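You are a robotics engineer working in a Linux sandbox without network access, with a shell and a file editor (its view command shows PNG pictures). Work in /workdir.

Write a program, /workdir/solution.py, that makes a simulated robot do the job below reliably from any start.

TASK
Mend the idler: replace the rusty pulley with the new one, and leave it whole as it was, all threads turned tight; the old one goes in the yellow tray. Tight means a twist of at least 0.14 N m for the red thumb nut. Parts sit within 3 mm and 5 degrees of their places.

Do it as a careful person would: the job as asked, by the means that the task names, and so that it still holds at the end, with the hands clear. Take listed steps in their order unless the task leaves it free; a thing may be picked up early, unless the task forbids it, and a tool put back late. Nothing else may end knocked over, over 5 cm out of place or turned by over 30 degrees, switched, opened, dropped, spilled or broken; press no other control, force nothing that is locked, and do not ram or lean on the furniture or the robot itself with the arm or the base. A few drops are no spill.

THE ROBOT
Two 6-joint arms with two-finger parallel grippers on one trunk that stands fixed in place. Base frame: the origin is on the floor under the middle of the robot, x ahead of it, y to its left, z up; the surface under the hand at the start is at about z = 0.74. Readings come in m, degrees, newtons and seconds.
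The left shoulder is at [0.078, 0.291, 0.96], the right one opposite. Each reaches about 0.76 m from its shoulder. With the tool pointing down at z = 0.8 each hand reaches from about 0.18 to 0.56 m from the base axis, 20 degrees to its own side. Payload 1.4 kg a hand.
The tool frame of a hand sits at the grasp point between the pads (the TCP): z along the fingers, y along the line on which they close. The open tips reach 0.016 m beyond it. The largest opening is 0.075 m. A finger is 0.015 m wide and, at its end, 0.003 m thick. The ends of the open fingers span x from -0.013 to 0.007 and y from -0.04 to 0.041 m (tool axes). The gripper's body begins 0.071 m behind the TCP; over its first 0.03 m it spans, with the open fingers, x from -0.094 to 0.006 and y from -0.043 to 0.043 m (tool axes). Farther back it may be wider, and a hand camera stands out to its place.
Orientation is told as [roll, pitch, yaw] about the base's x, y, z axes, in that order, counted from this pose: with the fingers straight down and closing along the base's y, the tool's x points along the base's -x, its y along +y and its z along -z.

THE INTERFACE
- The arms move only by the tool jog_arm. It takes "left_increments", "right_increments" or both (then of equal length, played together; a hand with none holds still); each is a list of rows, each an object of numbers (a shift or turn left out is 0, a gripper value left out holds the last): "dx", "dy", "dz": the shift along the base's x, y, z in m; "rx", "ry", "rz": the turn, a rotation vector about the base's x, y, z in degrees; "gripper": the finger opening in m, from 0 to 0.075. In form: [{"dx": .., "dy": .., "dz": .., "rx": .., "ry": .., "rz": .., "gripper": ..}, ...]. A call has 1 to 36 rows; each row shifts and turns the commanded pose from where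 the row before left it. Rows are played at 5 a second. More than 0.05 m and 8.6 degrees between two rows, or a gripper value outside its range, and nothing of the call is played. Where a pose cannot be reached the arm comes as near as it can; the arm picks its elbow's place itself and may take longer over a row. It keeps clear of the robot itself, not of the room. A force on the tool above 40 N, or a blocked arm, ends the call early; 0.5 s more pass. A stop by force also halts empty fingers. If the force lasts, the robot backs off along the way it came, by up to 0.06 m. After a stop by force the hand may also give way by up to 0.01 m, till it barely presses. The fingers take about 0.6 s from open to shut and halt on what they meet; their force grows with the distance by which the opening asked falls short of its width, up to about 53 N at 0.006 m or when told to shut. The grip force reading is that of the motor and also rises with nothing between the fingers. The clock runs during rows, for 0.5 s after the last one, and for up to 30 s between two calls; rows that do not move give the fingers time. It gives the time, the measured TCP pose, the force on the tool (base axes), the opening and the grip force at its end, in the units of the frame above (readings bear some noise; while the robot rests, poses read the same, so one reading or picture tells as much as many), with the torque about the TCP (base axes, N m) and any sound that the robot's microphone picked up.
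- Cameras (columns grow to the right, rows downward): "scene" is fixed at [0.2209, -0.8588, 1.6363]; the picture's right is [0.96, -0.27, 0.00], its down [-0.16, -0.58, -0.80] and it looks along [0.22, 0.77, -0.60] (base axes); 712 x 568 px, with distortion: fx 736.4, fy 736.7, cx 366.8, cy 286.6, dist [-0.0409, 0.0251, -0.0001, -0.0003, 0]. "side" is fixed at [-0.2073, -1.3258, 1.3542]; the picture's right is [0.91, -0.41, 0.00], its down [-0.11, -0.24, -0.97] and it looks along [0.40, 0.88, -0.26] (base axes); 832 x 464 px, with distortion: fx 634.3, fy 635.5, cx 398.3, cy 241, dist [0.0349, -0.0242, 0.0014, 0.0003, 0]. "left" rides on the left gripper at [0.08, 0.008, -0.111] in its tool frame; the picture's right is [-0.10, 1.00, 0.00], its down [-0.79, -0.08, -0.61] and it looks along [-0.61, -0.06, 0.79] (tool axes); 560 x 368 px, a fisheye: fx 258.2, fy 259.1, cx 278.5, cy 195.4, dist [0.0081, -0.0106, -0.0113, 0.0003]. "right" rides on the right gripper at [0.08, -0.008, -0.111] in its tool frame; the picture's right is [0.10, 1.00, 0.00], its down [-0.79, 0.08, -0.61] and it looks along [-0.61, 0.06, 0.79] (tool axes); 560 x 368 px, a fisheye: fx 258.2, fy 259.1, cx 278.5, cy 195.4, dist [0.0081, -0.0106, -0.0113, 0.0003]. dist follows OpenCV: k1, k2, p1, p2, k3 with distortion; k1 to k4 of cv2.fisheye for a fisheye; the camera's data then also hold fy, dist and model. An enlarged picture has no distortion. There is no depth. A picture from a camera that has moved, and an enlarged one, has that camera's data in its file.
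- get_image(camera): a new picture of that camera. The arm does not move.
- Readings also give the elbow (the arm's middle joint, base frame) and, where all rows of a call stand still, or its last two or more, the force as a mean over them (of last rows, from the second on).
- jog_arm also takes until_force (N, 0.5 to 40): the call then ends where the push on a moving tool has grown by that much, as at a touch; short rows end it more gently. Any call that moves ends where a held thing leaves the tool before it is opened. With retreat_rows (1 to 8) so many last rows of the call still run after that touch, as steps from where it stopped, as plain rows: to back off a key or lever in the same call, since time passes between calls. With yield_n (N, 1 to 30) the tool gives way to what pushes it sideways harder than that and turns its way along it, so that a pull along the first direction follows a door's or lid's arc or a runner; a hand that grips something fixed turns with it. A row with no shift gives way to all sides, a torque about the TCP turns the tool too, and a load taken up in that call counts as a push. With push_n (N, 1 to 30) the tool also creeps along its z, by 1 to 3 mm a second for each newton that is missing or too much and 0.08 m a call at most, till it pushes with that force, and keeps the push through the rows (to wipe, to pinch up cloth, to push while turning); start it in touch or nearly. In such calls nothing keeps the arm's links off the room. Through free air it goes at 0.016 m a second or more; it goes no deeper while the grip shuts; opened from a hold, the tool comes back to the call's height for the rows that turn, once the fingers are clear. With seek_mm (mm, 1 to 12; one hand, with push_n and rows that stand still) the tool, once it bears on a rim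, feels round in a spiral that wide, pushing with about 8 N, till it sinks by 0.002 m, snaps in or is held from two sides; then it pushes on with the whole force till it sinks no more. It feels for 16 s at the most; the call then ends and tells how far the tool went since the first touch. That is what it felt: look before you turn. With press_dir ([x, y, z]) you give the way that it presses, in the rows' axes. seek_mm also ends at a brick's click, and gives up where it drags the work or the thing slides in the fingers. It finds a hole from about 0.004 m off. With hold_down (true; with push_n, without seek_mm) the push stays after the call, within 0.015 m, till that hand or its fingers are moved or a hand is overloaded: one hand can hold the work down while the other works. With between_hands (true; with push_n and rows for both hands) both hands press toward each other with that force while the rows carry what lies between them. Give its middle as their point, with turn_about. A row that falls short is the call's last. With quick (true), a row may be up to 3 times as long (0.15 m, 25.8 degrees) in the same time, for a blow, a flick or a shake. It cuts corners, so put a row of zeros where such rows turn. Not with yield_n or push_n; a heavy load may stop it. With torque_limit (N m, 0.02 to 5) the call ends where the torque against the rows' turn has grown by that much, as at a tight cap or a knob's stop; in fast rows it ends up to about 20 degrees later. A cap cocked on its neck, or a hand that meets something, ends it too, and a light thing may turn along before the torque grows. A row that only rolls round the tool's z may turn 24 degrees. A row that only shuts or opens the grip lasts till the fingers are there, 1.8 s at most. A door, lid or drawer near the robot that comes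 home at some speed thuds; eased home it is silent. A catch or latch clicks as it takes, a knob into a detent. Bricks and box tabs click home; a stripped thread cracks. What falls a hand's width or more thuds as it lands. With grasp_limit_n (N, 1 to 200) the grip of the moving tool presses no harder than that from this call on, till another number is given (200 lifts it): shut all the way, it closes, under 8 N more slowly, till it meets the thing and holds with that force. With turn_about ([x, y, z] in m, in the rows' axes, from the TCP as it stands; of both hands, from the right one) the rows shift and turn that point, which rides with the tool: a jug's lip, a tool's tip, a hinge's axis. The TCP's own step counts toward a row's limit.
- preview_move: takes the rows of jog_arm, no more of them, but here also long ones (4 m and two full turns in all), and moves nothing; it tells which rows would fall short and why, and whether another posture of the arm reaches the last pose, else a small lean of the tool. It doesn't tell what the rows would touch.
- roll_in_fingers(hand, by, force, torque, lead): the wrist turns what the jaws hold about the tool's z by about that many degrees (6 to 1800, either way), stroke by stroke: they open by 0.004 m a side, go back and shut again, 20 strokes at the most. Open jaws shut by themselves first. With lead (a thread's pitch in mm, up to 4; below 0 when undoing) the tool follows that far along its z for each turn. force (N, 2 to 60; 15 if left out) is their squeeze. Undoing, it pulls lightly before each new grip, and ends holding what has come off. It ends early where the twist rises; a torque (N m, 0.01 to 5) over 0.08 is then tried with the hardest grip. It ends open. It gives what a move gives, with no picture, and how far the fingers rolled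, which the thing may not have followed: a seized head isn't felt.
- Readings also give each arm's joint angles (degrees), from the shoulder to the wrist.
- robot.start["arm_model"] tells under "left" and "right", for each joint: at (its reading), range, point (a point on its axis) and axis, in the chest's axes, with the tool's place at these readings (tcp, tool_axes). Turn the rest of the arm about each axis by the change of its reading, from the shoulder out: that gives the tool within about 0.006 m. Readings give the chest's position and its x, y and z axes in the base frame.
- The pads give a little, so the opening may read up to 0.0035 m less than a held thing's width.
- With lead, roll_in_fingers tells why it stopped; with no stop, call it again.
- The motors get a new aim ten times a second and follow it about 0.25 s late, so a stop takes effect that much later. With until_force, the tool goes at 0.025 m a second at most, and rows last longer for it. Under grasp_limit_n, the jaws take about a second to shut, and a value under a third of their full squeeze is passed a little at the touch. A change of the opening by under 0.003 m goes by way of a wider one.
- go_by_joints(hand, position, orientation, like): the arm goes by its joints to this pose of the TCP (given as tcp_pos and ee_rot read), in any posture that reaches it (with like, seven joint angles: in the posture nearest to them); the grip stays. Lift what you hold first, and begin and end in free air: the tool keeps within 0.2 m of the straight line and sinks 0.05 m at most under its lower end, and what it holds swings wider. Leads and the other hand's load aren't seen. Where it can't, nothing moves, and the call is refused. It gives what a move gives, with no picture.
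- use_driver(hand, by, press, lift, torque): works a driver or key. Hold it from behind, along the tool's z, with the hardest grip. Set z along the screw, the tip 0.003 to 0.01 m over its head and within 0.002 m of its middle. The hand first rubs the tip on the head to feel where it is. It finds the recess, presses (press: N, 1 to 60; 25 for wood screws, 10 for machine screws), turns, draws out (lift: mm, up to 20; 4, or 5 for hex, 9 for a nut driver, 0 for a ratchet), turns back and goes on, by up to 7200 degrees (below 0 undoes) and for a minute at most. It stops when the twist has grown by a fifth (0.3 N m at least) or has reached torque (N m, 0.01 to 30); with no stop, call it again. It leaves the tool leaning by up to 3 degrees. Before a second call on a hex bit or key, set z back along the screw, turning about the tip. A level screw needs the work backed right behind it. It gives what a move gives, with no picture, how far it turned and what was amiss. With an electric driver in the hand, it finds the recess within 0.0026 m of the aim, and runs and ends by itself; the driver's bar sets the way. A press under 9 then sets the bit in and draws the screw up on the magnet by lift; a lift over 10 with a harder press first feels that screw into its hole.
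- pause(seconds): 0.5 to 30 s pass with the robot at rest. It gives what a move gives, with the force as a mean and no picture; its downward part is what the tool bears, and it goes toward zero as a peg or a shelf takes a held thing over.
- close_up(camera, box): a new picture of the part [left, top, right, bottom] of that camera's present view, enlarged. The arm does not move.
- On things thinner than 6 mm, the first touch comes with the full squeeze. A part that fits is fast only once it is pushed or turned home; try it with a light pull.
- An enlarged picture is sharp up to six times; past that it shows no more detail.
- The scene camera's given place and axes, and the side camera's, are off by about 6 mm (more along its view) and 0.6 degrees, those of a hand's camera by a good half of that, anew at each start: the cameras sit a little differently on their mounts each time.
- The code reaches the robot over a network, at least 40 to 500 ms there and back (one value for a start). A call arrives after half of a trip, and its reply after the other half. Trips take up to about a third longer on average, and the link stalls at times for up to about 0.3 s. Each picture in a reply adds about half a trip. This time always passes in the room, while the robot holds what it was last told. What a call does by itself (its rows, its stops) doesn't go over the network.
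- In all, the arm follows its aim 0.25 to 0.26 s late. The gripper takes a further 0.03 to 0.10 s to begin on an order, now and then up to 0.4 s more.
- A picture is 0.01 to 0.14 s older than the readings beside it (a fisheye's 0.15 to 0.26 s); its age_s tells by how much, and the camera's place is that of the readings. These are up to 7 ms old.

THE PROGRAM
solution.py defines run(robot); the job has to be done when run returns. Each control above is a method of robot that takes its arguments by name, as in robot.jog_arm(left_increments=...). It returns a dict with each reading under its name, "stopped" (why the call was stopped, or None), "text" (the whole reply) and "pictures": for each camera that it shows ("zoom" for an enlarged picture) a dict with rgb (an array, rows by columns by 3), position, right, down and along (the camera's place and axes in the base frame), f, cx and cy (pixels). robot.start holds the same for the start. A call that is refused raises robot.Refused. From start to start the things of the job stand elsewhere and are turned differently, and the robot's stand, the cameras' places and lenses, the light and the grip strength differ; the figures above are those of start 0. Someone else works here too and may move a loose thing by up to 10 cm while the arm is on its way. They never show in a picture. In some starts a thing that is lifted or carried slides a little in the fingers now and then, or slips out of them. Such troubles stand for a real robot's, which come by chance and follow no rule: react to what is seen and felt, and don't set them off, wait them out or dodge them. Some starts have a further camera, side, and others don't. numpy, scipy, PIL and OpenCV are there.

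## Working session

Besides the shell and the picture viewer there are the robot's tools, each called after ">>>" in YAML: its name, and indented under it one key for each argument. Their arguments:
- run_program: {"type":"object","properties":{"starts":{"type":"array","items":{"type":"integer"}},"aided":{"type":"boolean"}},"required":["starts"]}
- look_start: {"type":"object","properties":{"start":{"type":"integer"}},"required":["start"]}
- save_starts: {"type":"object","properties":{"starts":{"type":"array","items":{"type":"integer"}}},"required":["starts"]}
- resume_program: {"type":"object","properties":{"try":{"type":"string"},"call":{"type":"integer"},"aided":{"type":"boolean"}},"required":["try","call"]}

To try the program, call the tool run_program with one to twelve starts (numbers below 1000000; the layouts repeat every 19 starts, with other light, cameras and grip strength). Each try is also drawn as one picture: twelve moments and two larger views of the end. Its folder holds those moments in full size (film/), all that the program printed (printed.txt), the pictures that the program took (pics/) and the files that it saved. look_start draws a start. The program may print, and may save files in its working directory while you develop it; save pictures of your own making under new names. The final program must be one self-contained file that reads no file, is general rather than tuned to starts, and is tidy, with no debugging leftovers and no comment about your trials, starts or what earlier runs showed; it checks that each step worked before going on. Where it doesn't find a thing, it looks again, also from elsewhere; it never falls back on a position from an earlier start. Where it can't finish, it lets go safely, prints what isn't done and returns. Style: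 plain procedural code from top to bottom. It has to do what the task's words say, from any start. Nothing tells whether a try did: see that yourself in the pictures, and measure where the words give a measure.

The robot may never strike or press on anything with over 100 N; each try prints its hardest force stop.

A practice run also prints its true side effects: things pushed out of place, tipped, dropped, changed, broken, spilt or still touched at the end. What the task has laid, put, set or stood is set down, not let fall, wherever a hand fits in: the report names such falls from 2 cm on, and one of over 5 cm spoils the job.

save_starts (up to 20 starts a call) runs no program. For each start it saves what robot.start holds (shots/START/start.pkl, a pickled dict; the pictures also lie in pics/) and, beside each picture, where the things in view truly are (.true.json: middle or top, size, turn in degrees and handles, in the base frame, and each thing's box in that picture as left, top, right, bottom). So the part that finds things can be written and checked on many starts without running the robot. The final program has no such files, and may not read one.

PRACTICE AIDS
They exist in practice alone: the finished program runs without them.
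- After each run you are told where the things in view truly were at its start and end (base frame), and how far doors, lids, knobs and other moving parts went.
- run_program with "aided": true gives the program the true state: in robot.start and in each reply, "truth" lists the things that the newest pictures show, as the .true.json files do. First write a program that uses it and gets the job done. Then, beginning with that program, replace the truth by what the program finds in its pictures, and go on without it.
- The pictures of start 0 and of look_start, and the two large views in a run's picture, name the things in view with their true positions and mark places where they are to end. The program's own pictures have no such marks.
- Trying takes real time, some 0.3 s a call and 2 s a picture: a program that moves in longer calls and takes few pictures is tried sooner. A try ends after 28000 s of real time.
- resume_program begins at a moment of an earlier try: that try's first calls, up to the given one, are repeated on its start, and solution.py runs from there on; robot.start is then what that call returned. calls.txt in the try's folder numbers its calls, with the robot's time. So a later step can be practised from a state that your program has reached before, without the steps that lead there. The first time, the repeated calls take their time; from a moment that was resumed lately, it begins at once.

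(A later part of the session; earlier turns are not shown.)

```bash
cd /workdir; sed -n 1,420p solution.py
```

```text
"""Replaces the rusty pulley of the idler with the new one.

Lengths are in millimetres and angles in degrees; the robot's metres appear only where it is called.
Places are in the idler's frame: the origin is on the table under its middle, x runs along its rail,
y towards the robot and z up. Each arm learns its own joint errors from pictures of the idler.
"""
from types import SimpleNamespace

import cv2
import numpy as np
from scipy.optimize import least_squares
from scipy.spatial import ConvexHull

ORIGIN = np.zeros(3)
UP = np.array([0.0, 0.0, 1.0])
LEVEL = np.eye(3)
FINGERS_DOWN = np.diag([-1.0, 1.0, -1.0])
MOVING_JOINTS = [0, 1, 3, 4, 5, 6]
TABLE_HEIGHT = 740.0


# ---------------------------------------------------------------- geometry

def turn(vector):
    return cv2.Rodrigues(np.radians(np.asarray(vector, float)))[0]


def turn_vector(rotation):
    return np.degrees(cv2.Rodrigues(np.ascontiguousarray(rotation))[0].ravel())


def yawed(angle):
    return turn([0, 0, angle])


def heading(vector):
    return np.degrees(np.arctan2(vector[1], vector[0]))


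def wrapped(angle, period=360):
    return (angle + period / 2) % period - period / 2


def length(vector):
    return np.linalg.norm(vector, axis=-1)


def pose(rotation, place=(0, 0, 0)):
    frame = np.eye(4)
    frame[:3, :3], frame[:3, 3] = rotation, place
    return frame


def inverse(frame):
    return pose(frame[:3, :3].T, -frame[:3, :3].T @ frame[:3, 3])


def apply(frame, points):
    return np.asarray(points, float) @ frame[:3, :3].T + frame[:3, 3]


def shifted(frame, shift):
    return pose(frame[:3, :3], frame[:3, 3] + shift)


def lean(frame):
    """The angle between a frame's z and the vertical."""
    return np.degrees(np.arccos(np.clip(frame[2, 2], -1, 1)))


def close_to(frame, other, distance, angle):
    """Whether two poses, whatever their heights, differ by less than this."""
    return length((frame - other)[:2, 3]) < distance and length(turn_vector(frame[:3, :3] @ other[:3, :3].T)) < angle


def rotation_from(columns):
    left, _, right = np.linalg.svd(np.array(columns, float).T)
    return left @ right


def corners(half_x, half_y, bottom, top):
    return np.array([[x, y, z] for x in (-half_x, half_x) for y in (-half_y, half_y) for z in (bottom, top)], float)


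# A solid is convex and given by its faces: rows of outward normal and offset.

def block(half_x, half_y, bottom, top, radius=0.0, x=0.0):
    angle = np.radians(np.arange(16) * 22.5)
    cos, sin = np.cos(angle), np.sin(angle)
    offset = cos * x + abs(cos) * (half_x - radius) + abs(sin) * (half_y - radius) + radius
    return np.vstack([np.c_[cos, sin, 0 * cos, offset], [0, 0, 1, top], [0, 0, -1, -bottom]])


def drum(radius, bottom, top, x=0.0):
    return block(radius, radius, bottom, top, radius, x)


def hull(points):
    return ConvexHull(points).equations * [1, 1, 1, -1]


def placed(solids, frame):
    normals = [solid[:, :3] @ frame[:3, :3].T for solid in solids]
    return [np.c_[normal, solid[:, 3] + normal @ frame[:3, 3]] for normal, solid in zip(normals, solids)]


def distance_to(solids, points):
    return np.min([(points @ solid[:, :3].T - solid[:, 3]).max(1) for solid in solids], axis=0)


def hidden(points, eye, solids):
    """Which of the points lie behind one of the solids."""
    result = np.zeros(len(points), bool)
    for solid in solids:
        outside = points @ solid[:, :3].T - solid[:, 3] + 0.4
        rate = (eye - points) @ solid[:, :3].T
        crossing = -outside / np.where(abs(rate) < 1e-9, 1e-9, rate)
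        result |= np.where(rate < 0, crossing, 0).max(1) < np.where(rate >= 0, crossing, 1).min(1).clip(None, 1)
    return result


# An outline is the edges that a thing shows to an eye: rows of point and direction.

NO_EDGE = np.zeros((0, 6))


def line(start, end, step=3.0):
    start, span = np.array(start, float), np.subtract(end, start)
    count = max(2, int(length(span) / step))
    along = (np.arange(count) + 0.5) / count
    return np.c_[start + along[:, None] * span, np.tile(span / length(span), (count, 1))]


def ring(radius, z, count, x=0.0, y=0.0, middle=0.0, span=360.0):
    angle = np.radians(middle + span * ((np.arange(count) + 0.5) / count - 0.5))
    cos, sin = np.cos(angle), np.sin(angle)
    return np.c_[x + radius * cos, y + radius * sin, z + 0 * cos, -sin, cos, 0 * cos]


def rims(radius, height):
    return np.vstack([ring(radius, z, 12)[:, :3] for z in (0, height)])


def flanks(radius, bottom, top, eye, x=0.0):
    towards = eye[:2] - [x, 0]
    if length(towards) < 1.05 * radius:
        return NO_EDGE
    side = np.degrees(np.arccos(radius / length(towards)))
    feet = [yawed(heading(towards) + s * side)[:, 0] * radius + [x, 0, 0] for s in (-1, 1)]
    return np.vstack([line(foot + bottom * UP, foot + top * UP, 1.5) for foot in feet])


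def rounded_edge(start, end, radius, facing, eye):
    """The silhouette of a rounded edge, where the eye sees it as one."""
    start, end = np.array(start, float), np.array(end, float)
    normal = np.cross(end - start, eye - start)
    normal *= np.sign(normal @ facing) / length(normal)
    return line(start + radius * normal, end + radius * normal) if (normal * facing).min() > -0.05 else NO_EDGE


def rounded_rim(edges, radius, eye):
    """The silhouette of a rim that is rounded about these points of a ring."""
    normals = np.cross(edges[:, 3:], eye - edges[:, :3])
    normals *= (radius * np.sign((normals * edges[:, :3])[:, :2].sum(1)) / length(normals))[:, None]
    return edges + np.c_[normals, 0 * normals]


# ---------------------------------------------------------------- shapes

STUD_X = 30.0
STUD_TOP = 94.5
PULLEY_SEAT, BRIDGE_SEAT, NUT_SEAT = 60.0, 74.0, 83.0
PITCH = 1.0
THREAD = 6.4

TABLE_SOLID = block(1000, 1000, -30, 0)
IDLER_SOLIDS = [block(75, 29.9, 0, 10, 6), block(99.9, 9.6, 11.8, 30.8), block(47, 17, 11, 25, 2),
                 block(49.7, 17.7, 32.4, 44.5, 6)]
IDLER_SOLIDS += [drum(*size, x) for size in ((14.8, 46, 60), (7.5, 60, 72), (3, 72, STUD_TOP))
                 for x in (-STUD_X, STUD_X)]
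IDLER_BOX = np.vstack([corners(100, 30, 0, 35), corners(40, 10, 80, 100)])


def idler_outline(eye):
    edges = [ring(1.5, 48.3, 8)]
    for s in (1, -1):
        for t in (1, -1):
            for z, up in ((13.45, -1), (29.2, 1)):
                edges.append(rounded_edge([s * 53, t * 8, z], [s * 99, t * 8, z], 2.07, [0, t, up], eye))
                edges.append(line([s * 99.9, t * 10, z + up * 0.5], [s * 99.9, t * 10, z - up * 3], 1))
            edges.append(line([s * 99.9, t * 4.5, 31.25], [s * 99.9, t * 8.5, 31.25], 1))
            edges.append(ring(1.5, 14.3, 10, s * 66.05, t * 21))
        edges.append(rounded_edge([-66, s * 29.6, 10.2], [66, s * 29.6, 10.2], 0.3, [0, s, 1], eye))
        edges.append(rounded_edge([s * 74.6, -22, 10.2], [s * 74.6, 22, 10.2], 0.3, [s, 0, 1], eye))
        edges.append(rounded_edge([-42, s * 18.07, 32.4], [42, s * 18.07, 32.4], 0, [0, s, -1], eye))
        edges.append(rounded_edge([s * 50.1, -12, 32.4], [s * 50.1, 12, 32.4], 0, [s, 0, -1], eye))
        edges.append(rounded_edge([-42, s * 17.3, 44.3], [42, s * 17.3, 44.3], 0.8, [0, s, 1], eye))
        edges.append(rounded_edge([s * 49.3, -12, 44.3], [s * 49.3, 12, 44.3], 0.8, [s, 0, 1], eye))
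        edges.append(flanks(2.95, 75, 93, eye, s * STUD_X))
        if s * eye[1] > 30:
            edges.append(line([-42, s * 18, 44.5], [42, s * 18, 44.5]))
        if s * eye[0] > 60:
            edges.append(line([s * 50, -12, 44.5], [s * 50, 12, 44.5]))
    return np.vstack(edges)


def nut_outline(eye):
    return np.vstack([ring(11.62, 13.75, 36), ring(11.85, 2.9, 36), flanks(12, 4, 13, eye), ring(3.9, 13.75, 12),
                      ring(6.5, 0, 24), ring(4, 0, 12), ring(6.8, 2.8, 12, middle=heading(eye), span=160)])


def pulley_outline(eye):
    """Seen edge-on, a pulley's rings would match any straight edge, so it then has none."""
    if abs(eye[2] - 7) < 0.15 * length(eye):
        return NO_EDGE
    near, side = heading(eye), np.sign(eye[2] - 7)
    return np.vstack([ring(7.65, 7 + 7 * side, 24), ring(4.85, 7 + 7 * side, 16),
                      rounded_rim(ring(13.25, 7 + 6.3 * side, 28, middle=near + 180, span=220), 0.7, eye),
                      rounded_rim(ring(13.25, 7 - 6.3 * side, 20, middle=near, span=190), 0.7, eye)])


def bridge_outline(eye):
    edges, side = [], np.sign(eye[2] - 4.5)
    for s in (1, -1):
        near = heading(eye - [s * STUD_X, 0, 0])
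        edges += [ring(10.47, z, 24, s * STUD_X, middle=90 - s * 90, span=230) for z in (0.35, 8.65)]
        edges += [line([-22, s * 9.02, z], [22, s * 9.02, z], 4) for z in (0.5, 8.4)]
        edges += [ring(3.47, 4.5 + 3.55 * side, 12, s * STUD_X, middle=near + 180, span=220),
                  ring(3.87, 4.5 + 4.15 * side, 5, s * STUD_X, middle=near, span=80),
                  flanks(10.47, 2, 7, eye, s * STUD_X)]
    return np.vstack(edges)


# Of each loose thing: patch is the half size of the area of its colour, grip how high over its foot the fingertips
# take it, play how far over its seat it may be and still count as put on, leeway how far off its stud it may be and
# still slide on, and box some points that bound it.

NUT = dict(name='thumb nut', colour='red', patch=(7, 7), round=True, threaded=True, width=23.8, height=14.0,
           grip=4.8, play=8.5, leeway=0.65, outline=nut_outline, box=rims(12, 14),
           solids=[drum(11.6, 2.8, 13.7), drum(6.2, 0.2, 3)])
PULLEY = dict(name='new pulley', colour='grey', patch=(8, 8), round=True, threaded=False, width=28.0, height=14.0,
              grip=4.5, play=2.0, leeway=0.45, outline=pulley_outline, box=rims(14, 14),
              solids=[drum(12, 0.5, 13.5), drum(13.5, 12.3, 13.9), drum(13.5, 0.1, 1.7)])
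RUSTY = dict(PULLEY, name='rusty pulley', colour='rust')
BRIDGE = dict(name='bridge', colour='blue', patch=(36, 7), round=False, threaded=False, width=18.0, height=9.0,
              grip=3.8, play=2.0, leeway=0.65, outline=bridge_outline, box=corners(40.5, 10.5, 0, 9),
              solids=[block(24, 9, 0.7, 8.3), drum(10.4, 0.7, 8.3, STUD_X), drum(10.4, 0.7, 8.3, -STUD_X)])
TRAY = dict(name='yellow tray', colour='yellow', patch=(52, 42), round=False, height=25.0,
            solids=[block(55, 45, 0, 3)] + [block(2, 45, 0, 25, x=x) for x in (-53, 53)]
            + placed([block(2, 55, 0, 25, x=y) for y in (-43, 43)], pose(yawed(90))))
TRAY_BULK = hull(np.vstack([corners(51, 41, 0, 1), corners(54.5, 44.5, 23, 25)]))
TRAY_FLOOR = 4.0


def hand_points(gap):
    """Points on the outside of the fingers, the gripper's body and its camera."""
    half = gap / 2
    sections = [[(7, half + 3, 14.5), (-4, half + 3, 14.5), (-4, half, 14.5), (7, half, 14.5)],
                [(7, half + 8, -14), (-30, half + 8, -14), (-30, half, -14), (7, half, -14)],
                [(7, 45, -71), (-94, 45, -71), (-94, 0, -71), (7, 0, -71)],
                [(100, 28, -88), (55, 28, -88), (55, 0, -88), (100, 0, -88)]]
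    edges = [line(a, b, 4) for near, far in zip(sections, sections[1:3]) for a, b in zip(near, far)]
    edges += [line(a, b, 6) for section in sections for a, b in zip(section, section[1:] + section[:1])]
    points = np.vstack(edges)[:, :3]
    return np.vstack([points, points * [1, -1, 1]])


def finger_solids(gap):
    tip = np.array([[x, y, 15] for x in (8, -5) for y in (-1, 4)])
    waist = np.array([[x, y, -14] for x in (8, -31) for y in (-1, 9)])
    root = np.array([[x, y, -70] for x in (8, -95) for y in (-1, 34)])
    return [hull((np.vstack([waist, end]) + [0, gap / 2, 0]) * [1, s, 1]) for end in (tip, root) for s in (1, -1)]


def finger_outline(gap):
    spine = np.array([[6.6, 3.94, 8], [6.61, 7.74, -13.48], [6.91, 18.61, -40]])
    pad = np.array([[5, 0, 13.44], [-4.13, 0, 13.44], [-16.61, 0.02, -0.28], [-31.67, 1.02, -17]])
    pieces = zip([*spine[:2], *pad[:3]], [*spine[1:], *pad[1:]], (0.9, 0.6, 0.8, 0.9, 0.9))
    edges = np.vstack([line(a + 0.1 * (b - a), a + share * (b - a), 1.2) for a, b, share in pieces])
    return np.vstack([(edges + [0, gap / 2, 0, 0, 0, 0]) * [1, s, 1, 1, s, 1] for s in (1, -1)])


# ---------------------------------------------------------------- pictures

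def camera_pose(picture):
    axes = [picture['right'], picture['down'], picture['along']]
    return pose(rotation_from(axes), np.multiply(picture['position'], 1000))


def pixels(picture, points):
    """Where points, given in the camera's frame, lie in the picture."""
    flat = points[..., :2] / np.maximum(points[..., 2:], 1e-3)
    if 'dist' in picture:
        radius, k = np.maximum(length(flat), 1e-9)[..., None], picture['dist']
        if picture['model'] == 'fisheye':
            angle = np.arctan(radius)
            flat = flat / radius * angle * np.polyval([*k[3::-1], 1], angle ** 2)
        else:
            flat = flat * np.polyval([k[1], k[0], 1], np.minimum(radius, 1) ** 2)
    return flat * [picture['f'], picture.get('fy', picture['f'])] + [picture['cx'] - 0.5, picture['cy'] - 0.5]


def inside(picture, spots, margin=4):
    return (spots.min(-1) > margin) & (spots < np.subtract(picture['rgb'].shape[1::-1], margin + 1)).all(-1)


def tones(picture):
    if 'tones' not in picture:
        picture['tones'] = cv2.GaussianBlur(16 * np.sqrt(picture['rgb'].astype('f4')), (0, 0), 0.7)
    return picture['tones']


def shown_edges(picture, shape, frame, cover):
    """The edges of a shape, posed in the camera's frame, that the picture shows: points, pixels and normals."""
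    eye = inverse(frame)[:3, 3]
    edges = shape.outline(eye)
    edges = edges[~hidden(edges[:, :3], eye, shape.solids + placed(cover, inverse(frame)))]
    seen = apply(frame, edges[:, :3])
    spots = pixels(picture, seen)
    tangents = pixels(picture, apply(frame, edges[:, :3] + 0.1 * edges[:, 3:])) - spots
    normals = tangents[:, ::-1] * [1, -1] / np.maximum(length(tangents), 1e-9)[:, None]
    keep = inside(picture, spots) & (seen[:, 2] > 20)
    return edges[keep, :3], spots[keep], normals[keep]


def nearest_edges(picture, spots, normals, reach):
    """How far along its normal each spot lies from the best edge within reach, and how strong that is."""
    steps = np.arange(-reach - 1, reach + 1.01, 0.5)
    profile = 0
    for beside in (-1.5, 0, 1.5):
        grid = (spots + beside * normals[:, ::-1] * [-1, 1])[:, None] + steps[:, None] * normals[:, None]
        profile += cv2.remap(tones(picture), grid.astype('f4'), None, cv2.INTER_CUBIC,
                             borderMode=cv2.BORDER_REPLICATE) / 3
    slope = length(profile[:, 2:] - profile[:, :-2])
    before, here, after, steps = slope[:, :-2], slope[:, 1:-1], slope[:, 2:], steps[2:-2]
    peaks = here * ((here >= after) & (here > before))
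    best = np.arange(len(spots)), (peaks * np.exp(-0.5 * (steps / reach) ** 2)).argmax(1)
    fraction = 0.25 * (before - after)[best] / np.minimum((before - 2 * here + after)[best], -1e-6)
    return steps[best[1]] + fraction, peaks[best]


def fit_edges(picture, shape, frame, spread, cover=(), reaches=(2.0, 1.3, 0.8, 0.5, 0.4), expected=None):
    """Refines a shape's pose in the camera's frame; gives it and the share of its edges that were found.

    The pose is held near the expected one by six spreads: shifts and turns along the shape's own axes.
    """
    expected = frame if expected is None else expected
    stiffness = np.array(spread, float) ** -2
    scale = picture['f'] / frame[2, 3]
    close = max(0.8, 0.14 * scale)
    for reach in reaches:
        reach = max(2.0, reach * scale)
        points, spots, normals = shown_edges(picture, shape, frame, cover)
        if len(points) < 20:
            return frame, 0.0
        misses, strengths = nearest_edges(picture, spots, normals, reach)
        seen = apply(frame, points)
        pull = np.c_[normals, -(normals * seen[:, :2]).sum(1) / seen[:, 2]] * (picture['f'] / seen[:, 2:])
        pull = pull @ frame[:3, :3]
        slopes, misses = np.c_[pull, np.radians(np.cross(points, pull))][strengths > 4], misses[strengths > 4]
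        strayed = inverse(expected) @ frame
        strayed, step = np.r_[strayed[:3, 3], turn_vector(strayed[:3, :3])], np.zeros(6)
        for width in np.geomspace(reach, max(close / 2, reach / 5), 6):
            weights = 0.3 / (width ** 2 + (misses - slopes @ step) ** 2)
            step = np.linalg.solve(slopes.T @ (weights[:, None] * slopes) + np.diag(stiffness),
                                   slopes.T @ (weights * misses) - stiffness * strayed)
        frame = frame @ pose(turn(step[3:]), step[:3])
    return frame, (abs(misses - slopes @ step) < close).sum() / len(points)


def edge_maps(picture, shrink, border):
    """How much of an edge there is at each place of the shrunk picture, for eight directions."""
    small = cv2.resize(tones(picture), None, fx=shrink, fy=shrink, interpolation=cv2.INTER_AREA)
    down, across = np.gradient(cv2.GaussianBlur(small, (0, 0), 0.7), axis=(0, 1))
    slopes = np.array([length(across * np.cos(angle) + down * np.sin(angle)) for angle in np.arange(8) * np.pi / 8])
    clarity = (slopes - np.roll(slopes, 4, 0)).clip(0) / (slopes + 6)
    return np.pad(clarity, [(0, 0), (border, border + 1), (border, border + 1)])


def match_shape(picture, shape, guesses, within, spread, cover=(), grain=1.0, finalists=4):
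    """Slides each guessed pose across the picture by up to so many millimetres and refines the best ones."""
    shrink = min(1.0, guesses[0][2, 3] / picture['f'] / grain)
    border = int(within / grain)
    maps, ranked = edge_maps(picture, shrink, border), []
    for guess in guesses:
        _, spots, normals = shown_edges(picture, shape, guess, cover)
        if len(spots) < 20:
            continue
        cells = ((spots + 0.5) * shrink).astype(int)
        ways = np.round(np.arctan2(normals[:, 1], normals[:, 0]) * 8 / np.pi).astype(int) % 8
        score = sum(maps[way, row:row + 2 * border + 1, column:column + 2 * border + 1]
                    for way, (column, row) in zip(ways, cells))
        _, top, _, cell = cv2.minMaxLoc(score)
        shift = (np.array(cell) - border) / shrink / picture['f'] * guess[2, 3]
        ranked.append((top / (len(spots) + 10), shifted(guess, [*shift, 0])))
    ranked.sort(key=lambda entry: -entry[0])
    reaches = np.array([2.0, 1.5, 1.0, 0.7, 0.5, 0.4]) * grain
    fits = [fit_edges(picture, shape, frame, spread, cover, reaches) for _, frame in ranked[:finalists]]
    best = max(fits, key=lambda entry: entry[1], default=(guesses[0], 0.0))
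    return max(best, fit_edges(picture, shape, best[0], spread, cover, reaches), key=lambda entry: entry[1])


def deeper(frame, depth):
    """The same pose moved along the camera's line of sight."""
    return shifted(frame, frame[:3, 3] * depth / length(frame[:3, 3]))


# ---------------------------------------------------------------- arms

REST = {}
TRAVEL_HEIGHT = 120.0
LEAST_ELBOW_BEND = 46.0
TOUCH = 13.0
CROSSBAR = block(170, 435, 700, 850)


class Mishap(Exception):
    """A step did not work and is to be tried again."""
```

```bash
cd /workdir; sed -n 420,900p solution.py
```

```text
class Stuck(Exception):
    """The job cannot go on."""


def new_arm(robot, side):
    start = robot.start
    chest = pose(rotation_from(start['chest axes']), np.multiply(start['chest position'], 1000))
    arm = SimpleNamespace(robot=robot, side=side, model=start['arm_model'][side], lens=start['pictures'][side],
                          reply=start, chest=chest, base=np.eye(4), offsets=np.zeros(6), views=[], knows_mount=False,
                          table_tint=None, load=None, grasp=None, goal=np.eye(4), failed_goals=[])
    arm.command = read_pose(arm)
    arm.mount = inverse(arm.command) @ camera_pose(arm.lens)
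    arm.shoulder = apply(arm.chest, np.multiply(arm.model['point'][0], 1000))
    arm.limits = np.array(arm.model['range'])[MOVING_JOINTS].T + [[4], [-4]]
    arm.limits[0, 2] = LEAST_ELBOW_BEND
    return arm


def reading(arm, name):
    return np.array(arm.reply[f'{arm.side}_{name}'])


def opening(arm):
    return 1000 * float(reading(arm, 'grip_width'))


def read_pose(arm):
    roll, pitch, yaw = reading(arm, 'ee_rot')
    return pose(yawed(yaw) @ turn([0, pitch, 0]) @ turn([roll, 0, 0]) @ FINGERS_DOWN, 1000 * reading(arm, 'tcp_pos'))


def forward(arm, joints):
    """The tool's pose in the robot's base frame at these joint angles, and its motion per radian of each."""
    model, frame, axes, pivots = arm.model, arm.chest, [], []
    for angle, joint in zip(joints, MOVING_JOINTS):
        axis = np.divide(model['axis'][joint], length(model['axis'][joint]))
        pivot = np.multiply(model['point'][joint], 1000)
        axes.append(frame[:3, :3] @ axis)
        pivots.append(apply(frame, pivot))
        rotation = turn(axis * (angle - model['at'][joint]))
        frame = frame @ pose(rotation, pivot - rotation @ pivot)
    frame = frame @ pose(rotation_from(model['tool_axes']), np.multiply(model['tcp'], 1000))
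    return frame, np.c_[np.cross(axes, frame[:3, 3] - pivots), axes].T


def joints_for(arm, goal, low=-np.inf, high=np.inf):
    """Joint angles within limits for a pose in the base frame, leaning the tool if need be, and how far they miss."""
    joints = reading(arm, 'joint angles')[MOVING_JOINTS].clip(low, high)
    weights = np.array([1, 1, 1, 60, 60, 60])
    for _ in range(60):
        frame, motion = forward(arm, joints)
        miss = weights * np.r_[goal[:3, 3] - frame[:3, 3], np.radians(turn_vector(goal[:3, :3] @ frame[:3, :3].T))]
        motion = motion * weights[:, None]
        for _ in range(3):
            step = np.degrees(np.linalg.solve(motion.T @ motion + (1 + 50 * length(miss)) * np.eye(6), motion.T @ miss))
            motion[:, ((joints <= low) & (step < 0)) | ((joints >= high) & (step > 0))] = 0
        if abs(step).max() < 2e-3:
            break
        joints = (joints + step * min(1, 20 / abs(step).max())).clip(low, high)
    return joints, length(miss)


def aim(arm, frame):
    """The joint readings at which the tool is truly at or near a pose, and by how much it misses that."""
    joints, miss = joints_for(arm, inverse(arm.base) @ frame, *(arm.limits + arm.offsets))
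    return joints - arm.offsets, miss


def parking(arm):
    """Where the hand waits while the other one works, in the base frame."""
    return np.array([280, arm.shoulder[1], TABLE_HEIGHT + 260])


def shortfall(arm, frame):
    """By about how many millimetres and degrees the arm misses a pose, or comes too near the body or the other hand."""
    joints, miss = aim(arm, frame)
    tool = forward(arm, joints)[0]
    eye = (tool @ arm.mount)[:3, 3]
    hand = np.array([tool[:3, 3], eye])
    gaps = [*(distance_to([CROSSBAR], hand) - [70, 40]), *(length((hand - parking(arm) * [1, -1, 1])[:, :2]) - 175),
            length((eye - arm.shoulder)[:2]) - 112]
    return miss + 10 * max(0, -min(gaps))


def true_pose(arm, as_read):
    return arm.base @ forward(arm, joints_for(arm, as_read)[0] + arm.offsets)[0]


def tool_pose(arm):
    return true_pose(arm, read_pose(arm))


def hand_pose(point, yaw, tilt):
    """The tool's pose with the fingertips on both sides of a point, pointing down and by tilt towards yaw."""
    rotation = yawed(yaw) @ turn([0, -tilt, 0]) @ FINGERS_DOWN
    return pose(rotation, point - rotation @ [6.6, 0, 13.4] - yawed(yaw) @ [3.6, 0, 0])


def outward(arm, point):
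    return heading(point - apply(arm.base, arm.shoulder))


def distance_from(arm, point):
    return length((point - apply(arm.base, arm.shoulder))[:2])


def aside(arm, tool):
    """How far the hand is turned from facing straight away from its shoulder."""
    return wrapped(heading(tool[:, 1]) - 90 - outward(arm, tool[:3, 3]))


def failures(arm, tool):
    """How often something has gone wrong with the hand at or over this pose."""
    return sum(close_to(tool, goal, 15, 8) for goal in arm.failed_goals)


def grip(width):
    return {'gripper': min(width, 75) / 1000}


def path(start, end, stride, swing=7.5):
    shift, rotation = end[:3, 3] - start[:3, 3], turn_vector(end[:3, :3] @ start[:3, :3].T)
    count = max(1, int(np.ceil(max(length(shift) / stride, length(rotation) / swing))))
    return [pose(turn(rotation * k / count) @ start[:3, :3], start[:3, 3] + shift * k / count)
            for k in range(1, count + 1)]


def play(arm, steps, **options):
    """Plays poses and grip rows in turn, and checks that they ran through and that the load is still held."""
    rows, scale = [], 3 if options.get('quick') else 1
    for step in steps:
        if isinstance(step, dict):
            rows.append(dict(step))
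            continue
        goal = forward(arm, aim(arm, step)[0])[0]
        for frame in path(arm.command, goal, 48 * scale, 8.4 * scale):
            values = np.r_[(frame - arm.command)[:3, 3] / 1000, turn_vector(frame[:3, :3] @ arm.command[:3, :3].T)]
            rows.append(dict(zip(('dx', 'dy', 'dz', 'rx', 'ry', 'rz'), values.tolist())))
            arm.command = frame
    for first in range(0, len(rows), 36):
        arm.reply = arm.robot.jog_arm(**{f'{arm.side}_increments': rows[first:first + 36]}, **options)
        cut_short = arm.reply['stopped'] or 'out of reach' in arm.reply['text'] and 'out of reach'
        if cut_short:
            take_up_lag(arm)
        if arm.load and opening(arm) < arm.load.width - 9:
            arm.load.hint, arm.load.fell = tool_pose(arm) @ arm.grasp, True
            arm.load, arm.goal = None, np.eye(4)
            raise Mishap('it slipped out of the fingers')
        if cut_short:
            raise Mishap(f'the arm did not get there ({cut_short})')


def take_up_lag(arm):
    """From here on, count moves from where the tool is rather than from where it was sent."""
    arm.command = read_pose(arm)


def go(arm, *goals, stride=35, then=()):
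    stops, arm.goal = [true_pose(arm, arm.command), *goals], goals[-1]
    play(arm, [frame for start, end in zip(stops, goals) for frame in path(start, end, stride)] + [REST, *then])


def rise(arm, height, stride=10):
    go(arm, shifted(true_pose(arm, arm.command), height * UP), stride=stride)


def descend(arm, goal):
    """Goes down to a pose, working off the lag of the soft joints on the way."""
    go(arm, shifted(goal, 9 * UP), stride=12)
    take_up_lag(arm)
    go(arm, goal, stride=5)
    if tool_pose(arm)[2, 3] > goal[2, 3] + 3:
        rise(arm, 30)
        raise Mishap('something is in the way of the fingers')


def slide(arm, height, step, give=2.5):
    """Moves straight up or down till the tool lags by so much or is pushed back, eases off, and gives the way made."""
    take_up_lag(arm)
    start, idle = tool_pose(arm), reading(arm, 'ft_force')[2]
    for sent in np.linspace(0, height, int(np.ceil(abs(height) / step)) + 1)[1:]:
        go(arm, shifted(start, sent * UP), stride=3)
        came, pushed_back = tool_pose(arm)[2, 3] - start[2, 3], np.sign(height) * (idle - reading(arm, 'ft_force')[2])
        if abs(sent) - abs(came) > give or pushed_back > TOUCH:
            go(arm, shifted(start, came * UP))
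            break
    return came


def travel(arm, goal, height=TRAVEL_HEIGHT, then=()):
    """Goes up, round the shoulder and down to a pose, keeping the fingertips at least at that height on the way."""
    start, shoulder = true_pose(arm, arm.command), apply(arm.base, arm.shoulder) * [1, 1, 0]
    if close_to(goal, start, 12, 20):
        height = max(start[2, 3], goal[2, 3]) - 15
    first, last = (shifted(frame, UP * max(0, height + 15 - frame[2, 3])) for frame in (start, goal))
    swing = wrapped(outward(arm, last[:3, 3]) - outward(arm, first[:3, 3])) / 2
    halfway = pose(yawed(swing + (aside(arm, last) - aside(arm, first)) / 2) @ first[:3, :3],
                   shoulder + (yawed(swing) @ (first[:3, 3] - shoulder) + yawed(-swing) @ (last[:3, 3] - shoulder)) / 2)
    go(arm, first, halfway, last, goal, then=then)


def withdraw(arm):
    if arm.views or read_pose(arm)[1, 3] / arm.shoulder[1] < 1:
        travel(arm, arm.base @ pose(FINGERS_DOWN, parking(arm)), height=200)


# ---------------------------------------------------------------- the hand's camera

def camera(arm):
    return tool_pose(arm) @ arm.mount


def overview(arm):
    return arm.robot.get_image(camera=arm.side)['pictures'][arm.side]


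def close_up(arm, points, margin=5):
    """An enlarged picture of points given in the camera's frame."""
    size = np.array(arm.lens['rgb'].shape[1::-1])
    spots = pixels(arm.lens, points)
    low, high = np.clip([spots.min(0) - margin, spots.max(0) + margin], 0, size)
    half = np.maximum(high - low, 94) / 2
    middle = np.clip((low + high) / 2, half, size - half)
    box = [int(round(value)) for value in (*(middle - half), *(middle + half))]
    return arm.robot.close_up(camera=arm.side, box=box)['pictures']['zoom']


def screens(arm, with_load=True):
    """What the hand and its load hide, in the camera's frame."""
    load = placed(arm.load.solids, arm.grasp) if arm.load and with_load else []
    return placed(finger_solids(opening(arm) + 1.5 * bool(arm.load)) + load, inverse(arm.mount))


def find_mount(arm):
    """Finds from the open fingers' silhouette where the camera truly sits on the hand."""
    told = inverse(arm.mount)
    picture = close_up(arm, apply(told, [[5, y, z] for y in (-50, 50) for z in (20, -30)]), margin=10)
    edges = finger_outline(opening(arm))
    fingers = SimpleNamespace(outline=lambda eye: edges, solids=[])
    guesses = [shifted(told, [0, 0, depth]) for depth in np.arange(-10, 10.1, 2)]
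    frame, quality = match_shape(picture, fingers, guesses, 13, [4, 4, 4, 0.25, 0.25, 0.25], grain=0.8)
    if quality > 0.75:
        arm.mount, arm.knows_mount = inverse(frame), True
    return arm.knows_mount


# ---------------------------------------------------------------- colours

# A tint is the logarithms of red and of blue over green. These are their ranges, counted from the table's tint.
COLOURS = {'bare': [(-0.14, 0.2), (-0.17, 0.11)], 'grey': [(-0.3, 0.03), (0.12, 0.55)],
           'yellow': [(-0.15, 0.3), (-4, -0.3)], 'rust': [(0.25, 0.9), (-0.9, 0.15)],
           'red': [(0.8, 4), (-0.1, 2)], 'blue': [(-4, -0.3), (0.5, 4)]}
CELL = 3.0


def level_grid(x_range, y_range):
    x, y = np.meshgrid(np.arange(*x_range, CELL), np.arange(*y_range, CELL))
    return np.dstack([x, y, 0 * x])


GROUND = level_grid((-399, 400), (-240, 261))


def tints_at(picture, points):
    """The tints of rows of points in the camera's frame; not a number where the picture shows nothing."""
    level = np.log(cv2.GaussianBlur(picture['rgb'].astype('f4'), (0, 0), 0.7) + 6)
    tints = np.where(level.max(2, keepdims=True) > np.log(18), level[..., ::2] - level[..., 1:2], np.nan)
    spots = np.where(points[..., 2:] > 0.3 * length(points)[..., None], pixels(picture, points), -10)
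    return cv2.remap(tints, spots.astype('f4'), None, cv2.INTER_LINEAR, borderValue=(np.nan, np.nan))


def coloured(tints, colour):
    least, most = np.transpose(COLOURS[colour])
    return ((tints > least) & (tints < most)).all(-1)


# ---------------------------------------------------------------- the things of the job

TIPPED = 10.0


def new_job(robot):
    """A thing's frame is its pose, or None while it is held or not known; its hint is the pose where it was last."""
    def thing(shape, x=0.0, z=0.0, seated=True):
        seat = pose(LEVEL, [x, 0, z])
        return SimpleNamespace(**shape, seat=seat, frame=seat if seated else None, hint=pose(LEVEL, [0, 100, 0]),
                               handled=False, fell=False)
    job = SimpleNamespace(robot=robot, arms=[new_arm(robot, side) for side in ('left', 'right')], workers=[], arm=None,
                          nuts=[thing(NUT, x, NUT_SEAT) for x in (STUD_X, -STUD_X)],
                          bridge=thing(BRIDGE, 0, BRIDGE_SEAT), rusty=thing(RUSTY, STUD_X, PULLEY_SEAT),
                          new=thing(PULLEY, STUD_X, PULLEY_SEAT, seated=False), tray=thing(TRAY, seated=False),
                          bare=np.zeros(GROUND.shape[:2], bool))
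    job.things = [*job.nuts, job.bridge, job.rusty, job.new, job.tray]
    return job


def solids_of(job, but=None, margin=0):
    known = [thing for thing in job.things if thing.frame is not None and thing is not but]
    return [solid + [0, 0, 0, margin] for thing in known for solid in placed(thing.solids, thing.frame)]


def forget(thing):
    if thing.frame is not None:
        thing.hint, thing.frame = thing.frame, None


def middle_of(part, frame):
    return apply(frame, part.height / 2 * UP)


def centred(part, rotation, middle):
    return pose(rotation, middle - rotation[:, 2] * part.height / 2)


def over_tray(job, point):
    return job.tray.frame is not None and (abs(apply(inverse(job.tray.frame), point)[:2]) < job.tray.patch).all()


def whereabouts(job, part):
    """Whether a part is on the 'idler' in its place, upright in the 'tray' or on the 'table', or 'elsewhere'."""
    off, middle = inverse(part.seat) @ part.frame, middle_of(part, part.frame)
    square = lean(off) < 5 and (part.round or length(off[:2, 0] - [1, 0]) < 0.07)
    if square and length(off[:2, 3]) < 2.5 and off[2, 3] < part.play:
        return 'idler'
    if middle[2] > 15 or lean(part.frame) > TIPPED:
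        return 'elsewhere'
    return 'tray' if over_tray(job, middle) else 'table'


# ---------------------------------------------------------------- finding the idler

def spot_idler(picture):
    """How well the best place with two red nuts over a blue rail matches, and its pose in the base frame."""
    grid, view = level_grid((150, 750), (-650, 650)) + TABLE_HEIGHT * UP, inverse(camera_pose(picture))
    table = np.nanmedian(tints_at(picture, apply(view, grid)), (0, 1))

    def share(colour, z, size):
        found = coloured(tints_at(picture, apply(view, grid + z * UP)) - table, colour)
        return cv2.blur(found.astype('f4'), (size, size))
    nuts, bridge, rail = share('red', 91, 7), share('blue', 80, 5), share('blue', 24, 5)
    best = (0.0, np.eye(4))
    for yaw in range(0, 180, 4):
        def at(layer, x):
            return np.roll(layer, np.round(-x * yawed(yaw)[:2, 0] / CELL).astype(int), (1, 0))
        ends = [sum(at(rail, s * x) for x in (66, 78, 90)) / 3 for s in (-1, 1)]
        score = np.sqrt(abs(at(nuts, STUD_X) * at(nuts, -STUD_X))) * (0.2 + ends[0] + ends[1] + bridge)
        score[length(grid[..., :2] - [60, 0]) > 640] = 0
        _, top, _, (column, row) = cv2.minMaxLoc(score)
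        if top > best[0]:
            best = (top, pose(yawed(yaw), grid[row, column]))
    return best


def see_idler(job, arm, rough=False):
    """The idler's pose in the frame of the hand's camera, or None."""
    idler = SimpleNamespace(outline=idler_outline, solids=IDLER_SOLIDS + solids_of(job, margin=1))
    guess, spread = inverse(camera(arm)), [10, 10, 10, 3.5, 3.5, 3.5]
    picture = close_up(arm, apply(guess, IDLER_BOX), margin=20 if rough else 6)
    guesses = [deeper(guess, depth) for depth in (-4, -2, 0, 2, 4)]
    frame, quality = match_shape(picture, idler, guesses, 8, spread, screens(arm), 1.0, 3)
    if quality < (0.8 if len(arm.views) < 3 else 0.65):
        guesses = [deeper(guess @ pose(turn([roll, pitch, yaw])), depth) for roll in (-4, 0, 4) for pitch in (-4, 0, 4)
                   for yaw in (-6, -3, 0, 3, 6) for depth in (-16, -8, 0, 8, 16)]
        wider = match_shape(picture, idler, guesses, 30, spread, screens(arm), 1.4, 8)
        frame, quality = wider if wider[1] > quality else (frame, quality)
    return frame if quality > 0.65 else None


def learn(arm, idler):
    """Adds a view of the idler to those from which the arm's joint errors and the idler's place are reckoned."""
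    arm.views.append((joints_for(arm, read_pose(arm))[0], inverse(arm.mount @ idler)))
    first = forward(arm, arm.views[0][0])[0] @ inverse(arm.views[0][1])

    def idler_in_base(values):
        return pose(yawed(heading(first[:, 0]) + values[9]), [*(first[:2, 3] + values[6:8]), TABLE_HEIGHT + values[8]])

    def misfit(values):
        errors = [inverse(idler_in_base(values) @ tool) @ forward(arm, joints + values[:6])[0]
                  for joints, tool in arm.views]
        return np.concatenate([np.r_[error[:3, 3] / 0.8, turn_vector(error[:3, :3]) / 0.15] for error in errors]
                              + [values / [2, 2, 2, 2, 2, 2, 30, 30, 2, 6]])
    values = least_squares(misfit, np.zeros(10)).x
    arm.offsets, arm.base = values[:6], inverse(idler_in_base(values))


def study_idler(job, arm):
    """Looks at the idler from afar and then from several sides, and so learns the arm's errors."""
    yaw, away = outward(arm, ORIGIN), distance_from(arm, ORIGIN)
    for side in (0, 25, -25):
        if not arm.knows_mount:
            near_shoulder = 200 * UP - yawed(yaw)[:, 0] * max(away - 270, 0)
            travel(arm, hand_pose(near_shoulder, yaw + side, 0), 190, [grip(75), REST])
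            find_mount(arm)
    if not arm.knows_mount:
        raise Mishap('the hand camera does not show the fingers clearly')
    travel(arm, hand_pose(170 * UP - yawed(yaw)[:, 0] * 70, yaw, 12), 160)
    picture = overview(arm)
    score, found = spot_idler(picture)
    if score > 0.5 and length(apply(arm.base, found[:3, 3])) < 80:
        arm.base = inverse(found @ pose(yawed(180 * ((arm.base @ found)[0, 0] < 0))))
    around = GROUND[None, (length(GROUND) < 200) & (GROUND[..., 1] > -90) & (length(GROUND) > 110)]
    arm.table_tint = np.nanmedian(tints_at(picture, apply(inverse(camera(arm)), around)), (0, 1))
    for side, tilt, back, height in ((0, 15, 50, 150), (-45, 22, 30, 135), (45, 22, 30, 135), (0, 30, 20, 130),
                                     (20, 10, 60, 140)):
        if len(arm.views) < 4:
            go(arm, hand_pose(height * UP - yawed(yaw + side)[:, 0] * back, yaw + side, tilt))
            idler = see_idler(job, arm, rough=not arm.views)
            if idler is not None:
                learn(arm, idler)
    if len(arm.views) < 3:
        raise Mishap('the idler is not seen clearly')


def other_arm(job, arm):
    return job.arms[arm is job.arms[0]]


def use(job, arm):
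    """Makes this the working arm, with the other one out of its way."""
    if job.arm is not arm:
        withdraw(other_arm(job, arm))
        job.arm = arm
    if len(arm.views) < 3:
        study_idler(job, arm)
        for other in job.arms:
            other.base = other.base if other.views else arm.base


def find_idler(job):
    """Finds the idler in any camera's picture, if need be in new ones with the arms drawn aside."""
    pictures = job.robot.start['pictures']
    score, found = spot_idler(pictures['scene'])
    if score < 1:
        for arm in job.arms:
            withdraw(arm)
        pictures = [job.robot.get_image(camera=name)['pictures'][name] for name in pictures]
        score, found = max(map(spot_idler, pictures), key=lambda entry: entry[0])
    if score < 0.5:
        raise Stuck('the idler is not found')
    for arm in job.arms:
        arm.base = inverse(found @ pose(yawed(180 * (found[:2, 1] @ found[:2, 3] > 0))))
    near, far = sorted(job.arms, key=lambda arm: distance_from(arm, ORIGIN))
    job.workers = [near, far] if distance_from(far, ORIGIN) < 580 else [near]


def find_rust(job):
    """Tells from the colour of their rims on which stud the rusty pulley sits."""
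    arm = job.workers[0]
    use(job, arm)
    travel(arm, hand_pose([0, 50, 130], -90, 25))
    idler = take_bearings(job, arm)
    picture, eye = close_up(arm, apply(idler, corners(50, 20, 45, 90))), inverse(idler)[:3, 3]
    rust = {}
    for x in (STUD_X, -STUD_X):
        rim = [ring(12.5, z, 20, x, middle=heading(eye - [x, 0, 0]), span=150)[:, :3] for z in (62, 65, 68)]
        rust[x] = coloured(tints_at(picture, apply(idler, rim)) - arm.table_tint, 'rust').mean()
    x = max(rust, key=rust.get)
    if rust[x] < rust[-x] + 0.2:
        raise Mishap('no rusty pulley is seen under the bridge')
    job.rusty.frame = job.rusty.seat = job.new.seat = pose(LEVEL, [x, 0, PULLEY_SEAT])


def take_bearings(job, arm):
    """Corrects the arm's reckoning by a look at the idler, and gives the idler's pose in the camera's frame."""
    idler = see_idler(job, arm)
    if idler is None:
        raise Mishap('the idler is not seen clearly')
    arm.base = shifted(arm.base, NUT_SEAT * UP - apply(camera(arm) @ idler, NUT_SEAT * UP))
    return idler


# ---------------------------------------------------------------- finding loose things

VIEWPOINTS = np.array([[0, 140, 0], [0, 20, 0]]
                      + [[s * x, y, 0] for x, y in ((170, 90), (140, -20), (90, 210)) for s in (1, -1)])


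def blinds(job, arm, view, but=None, margin=0):
    """All that is known to stand in the way of the camera's view, in its frame."""
    return screens(arm) + placed(IDLER_SOLIDS + solids_of(job, but, margin), view)
```

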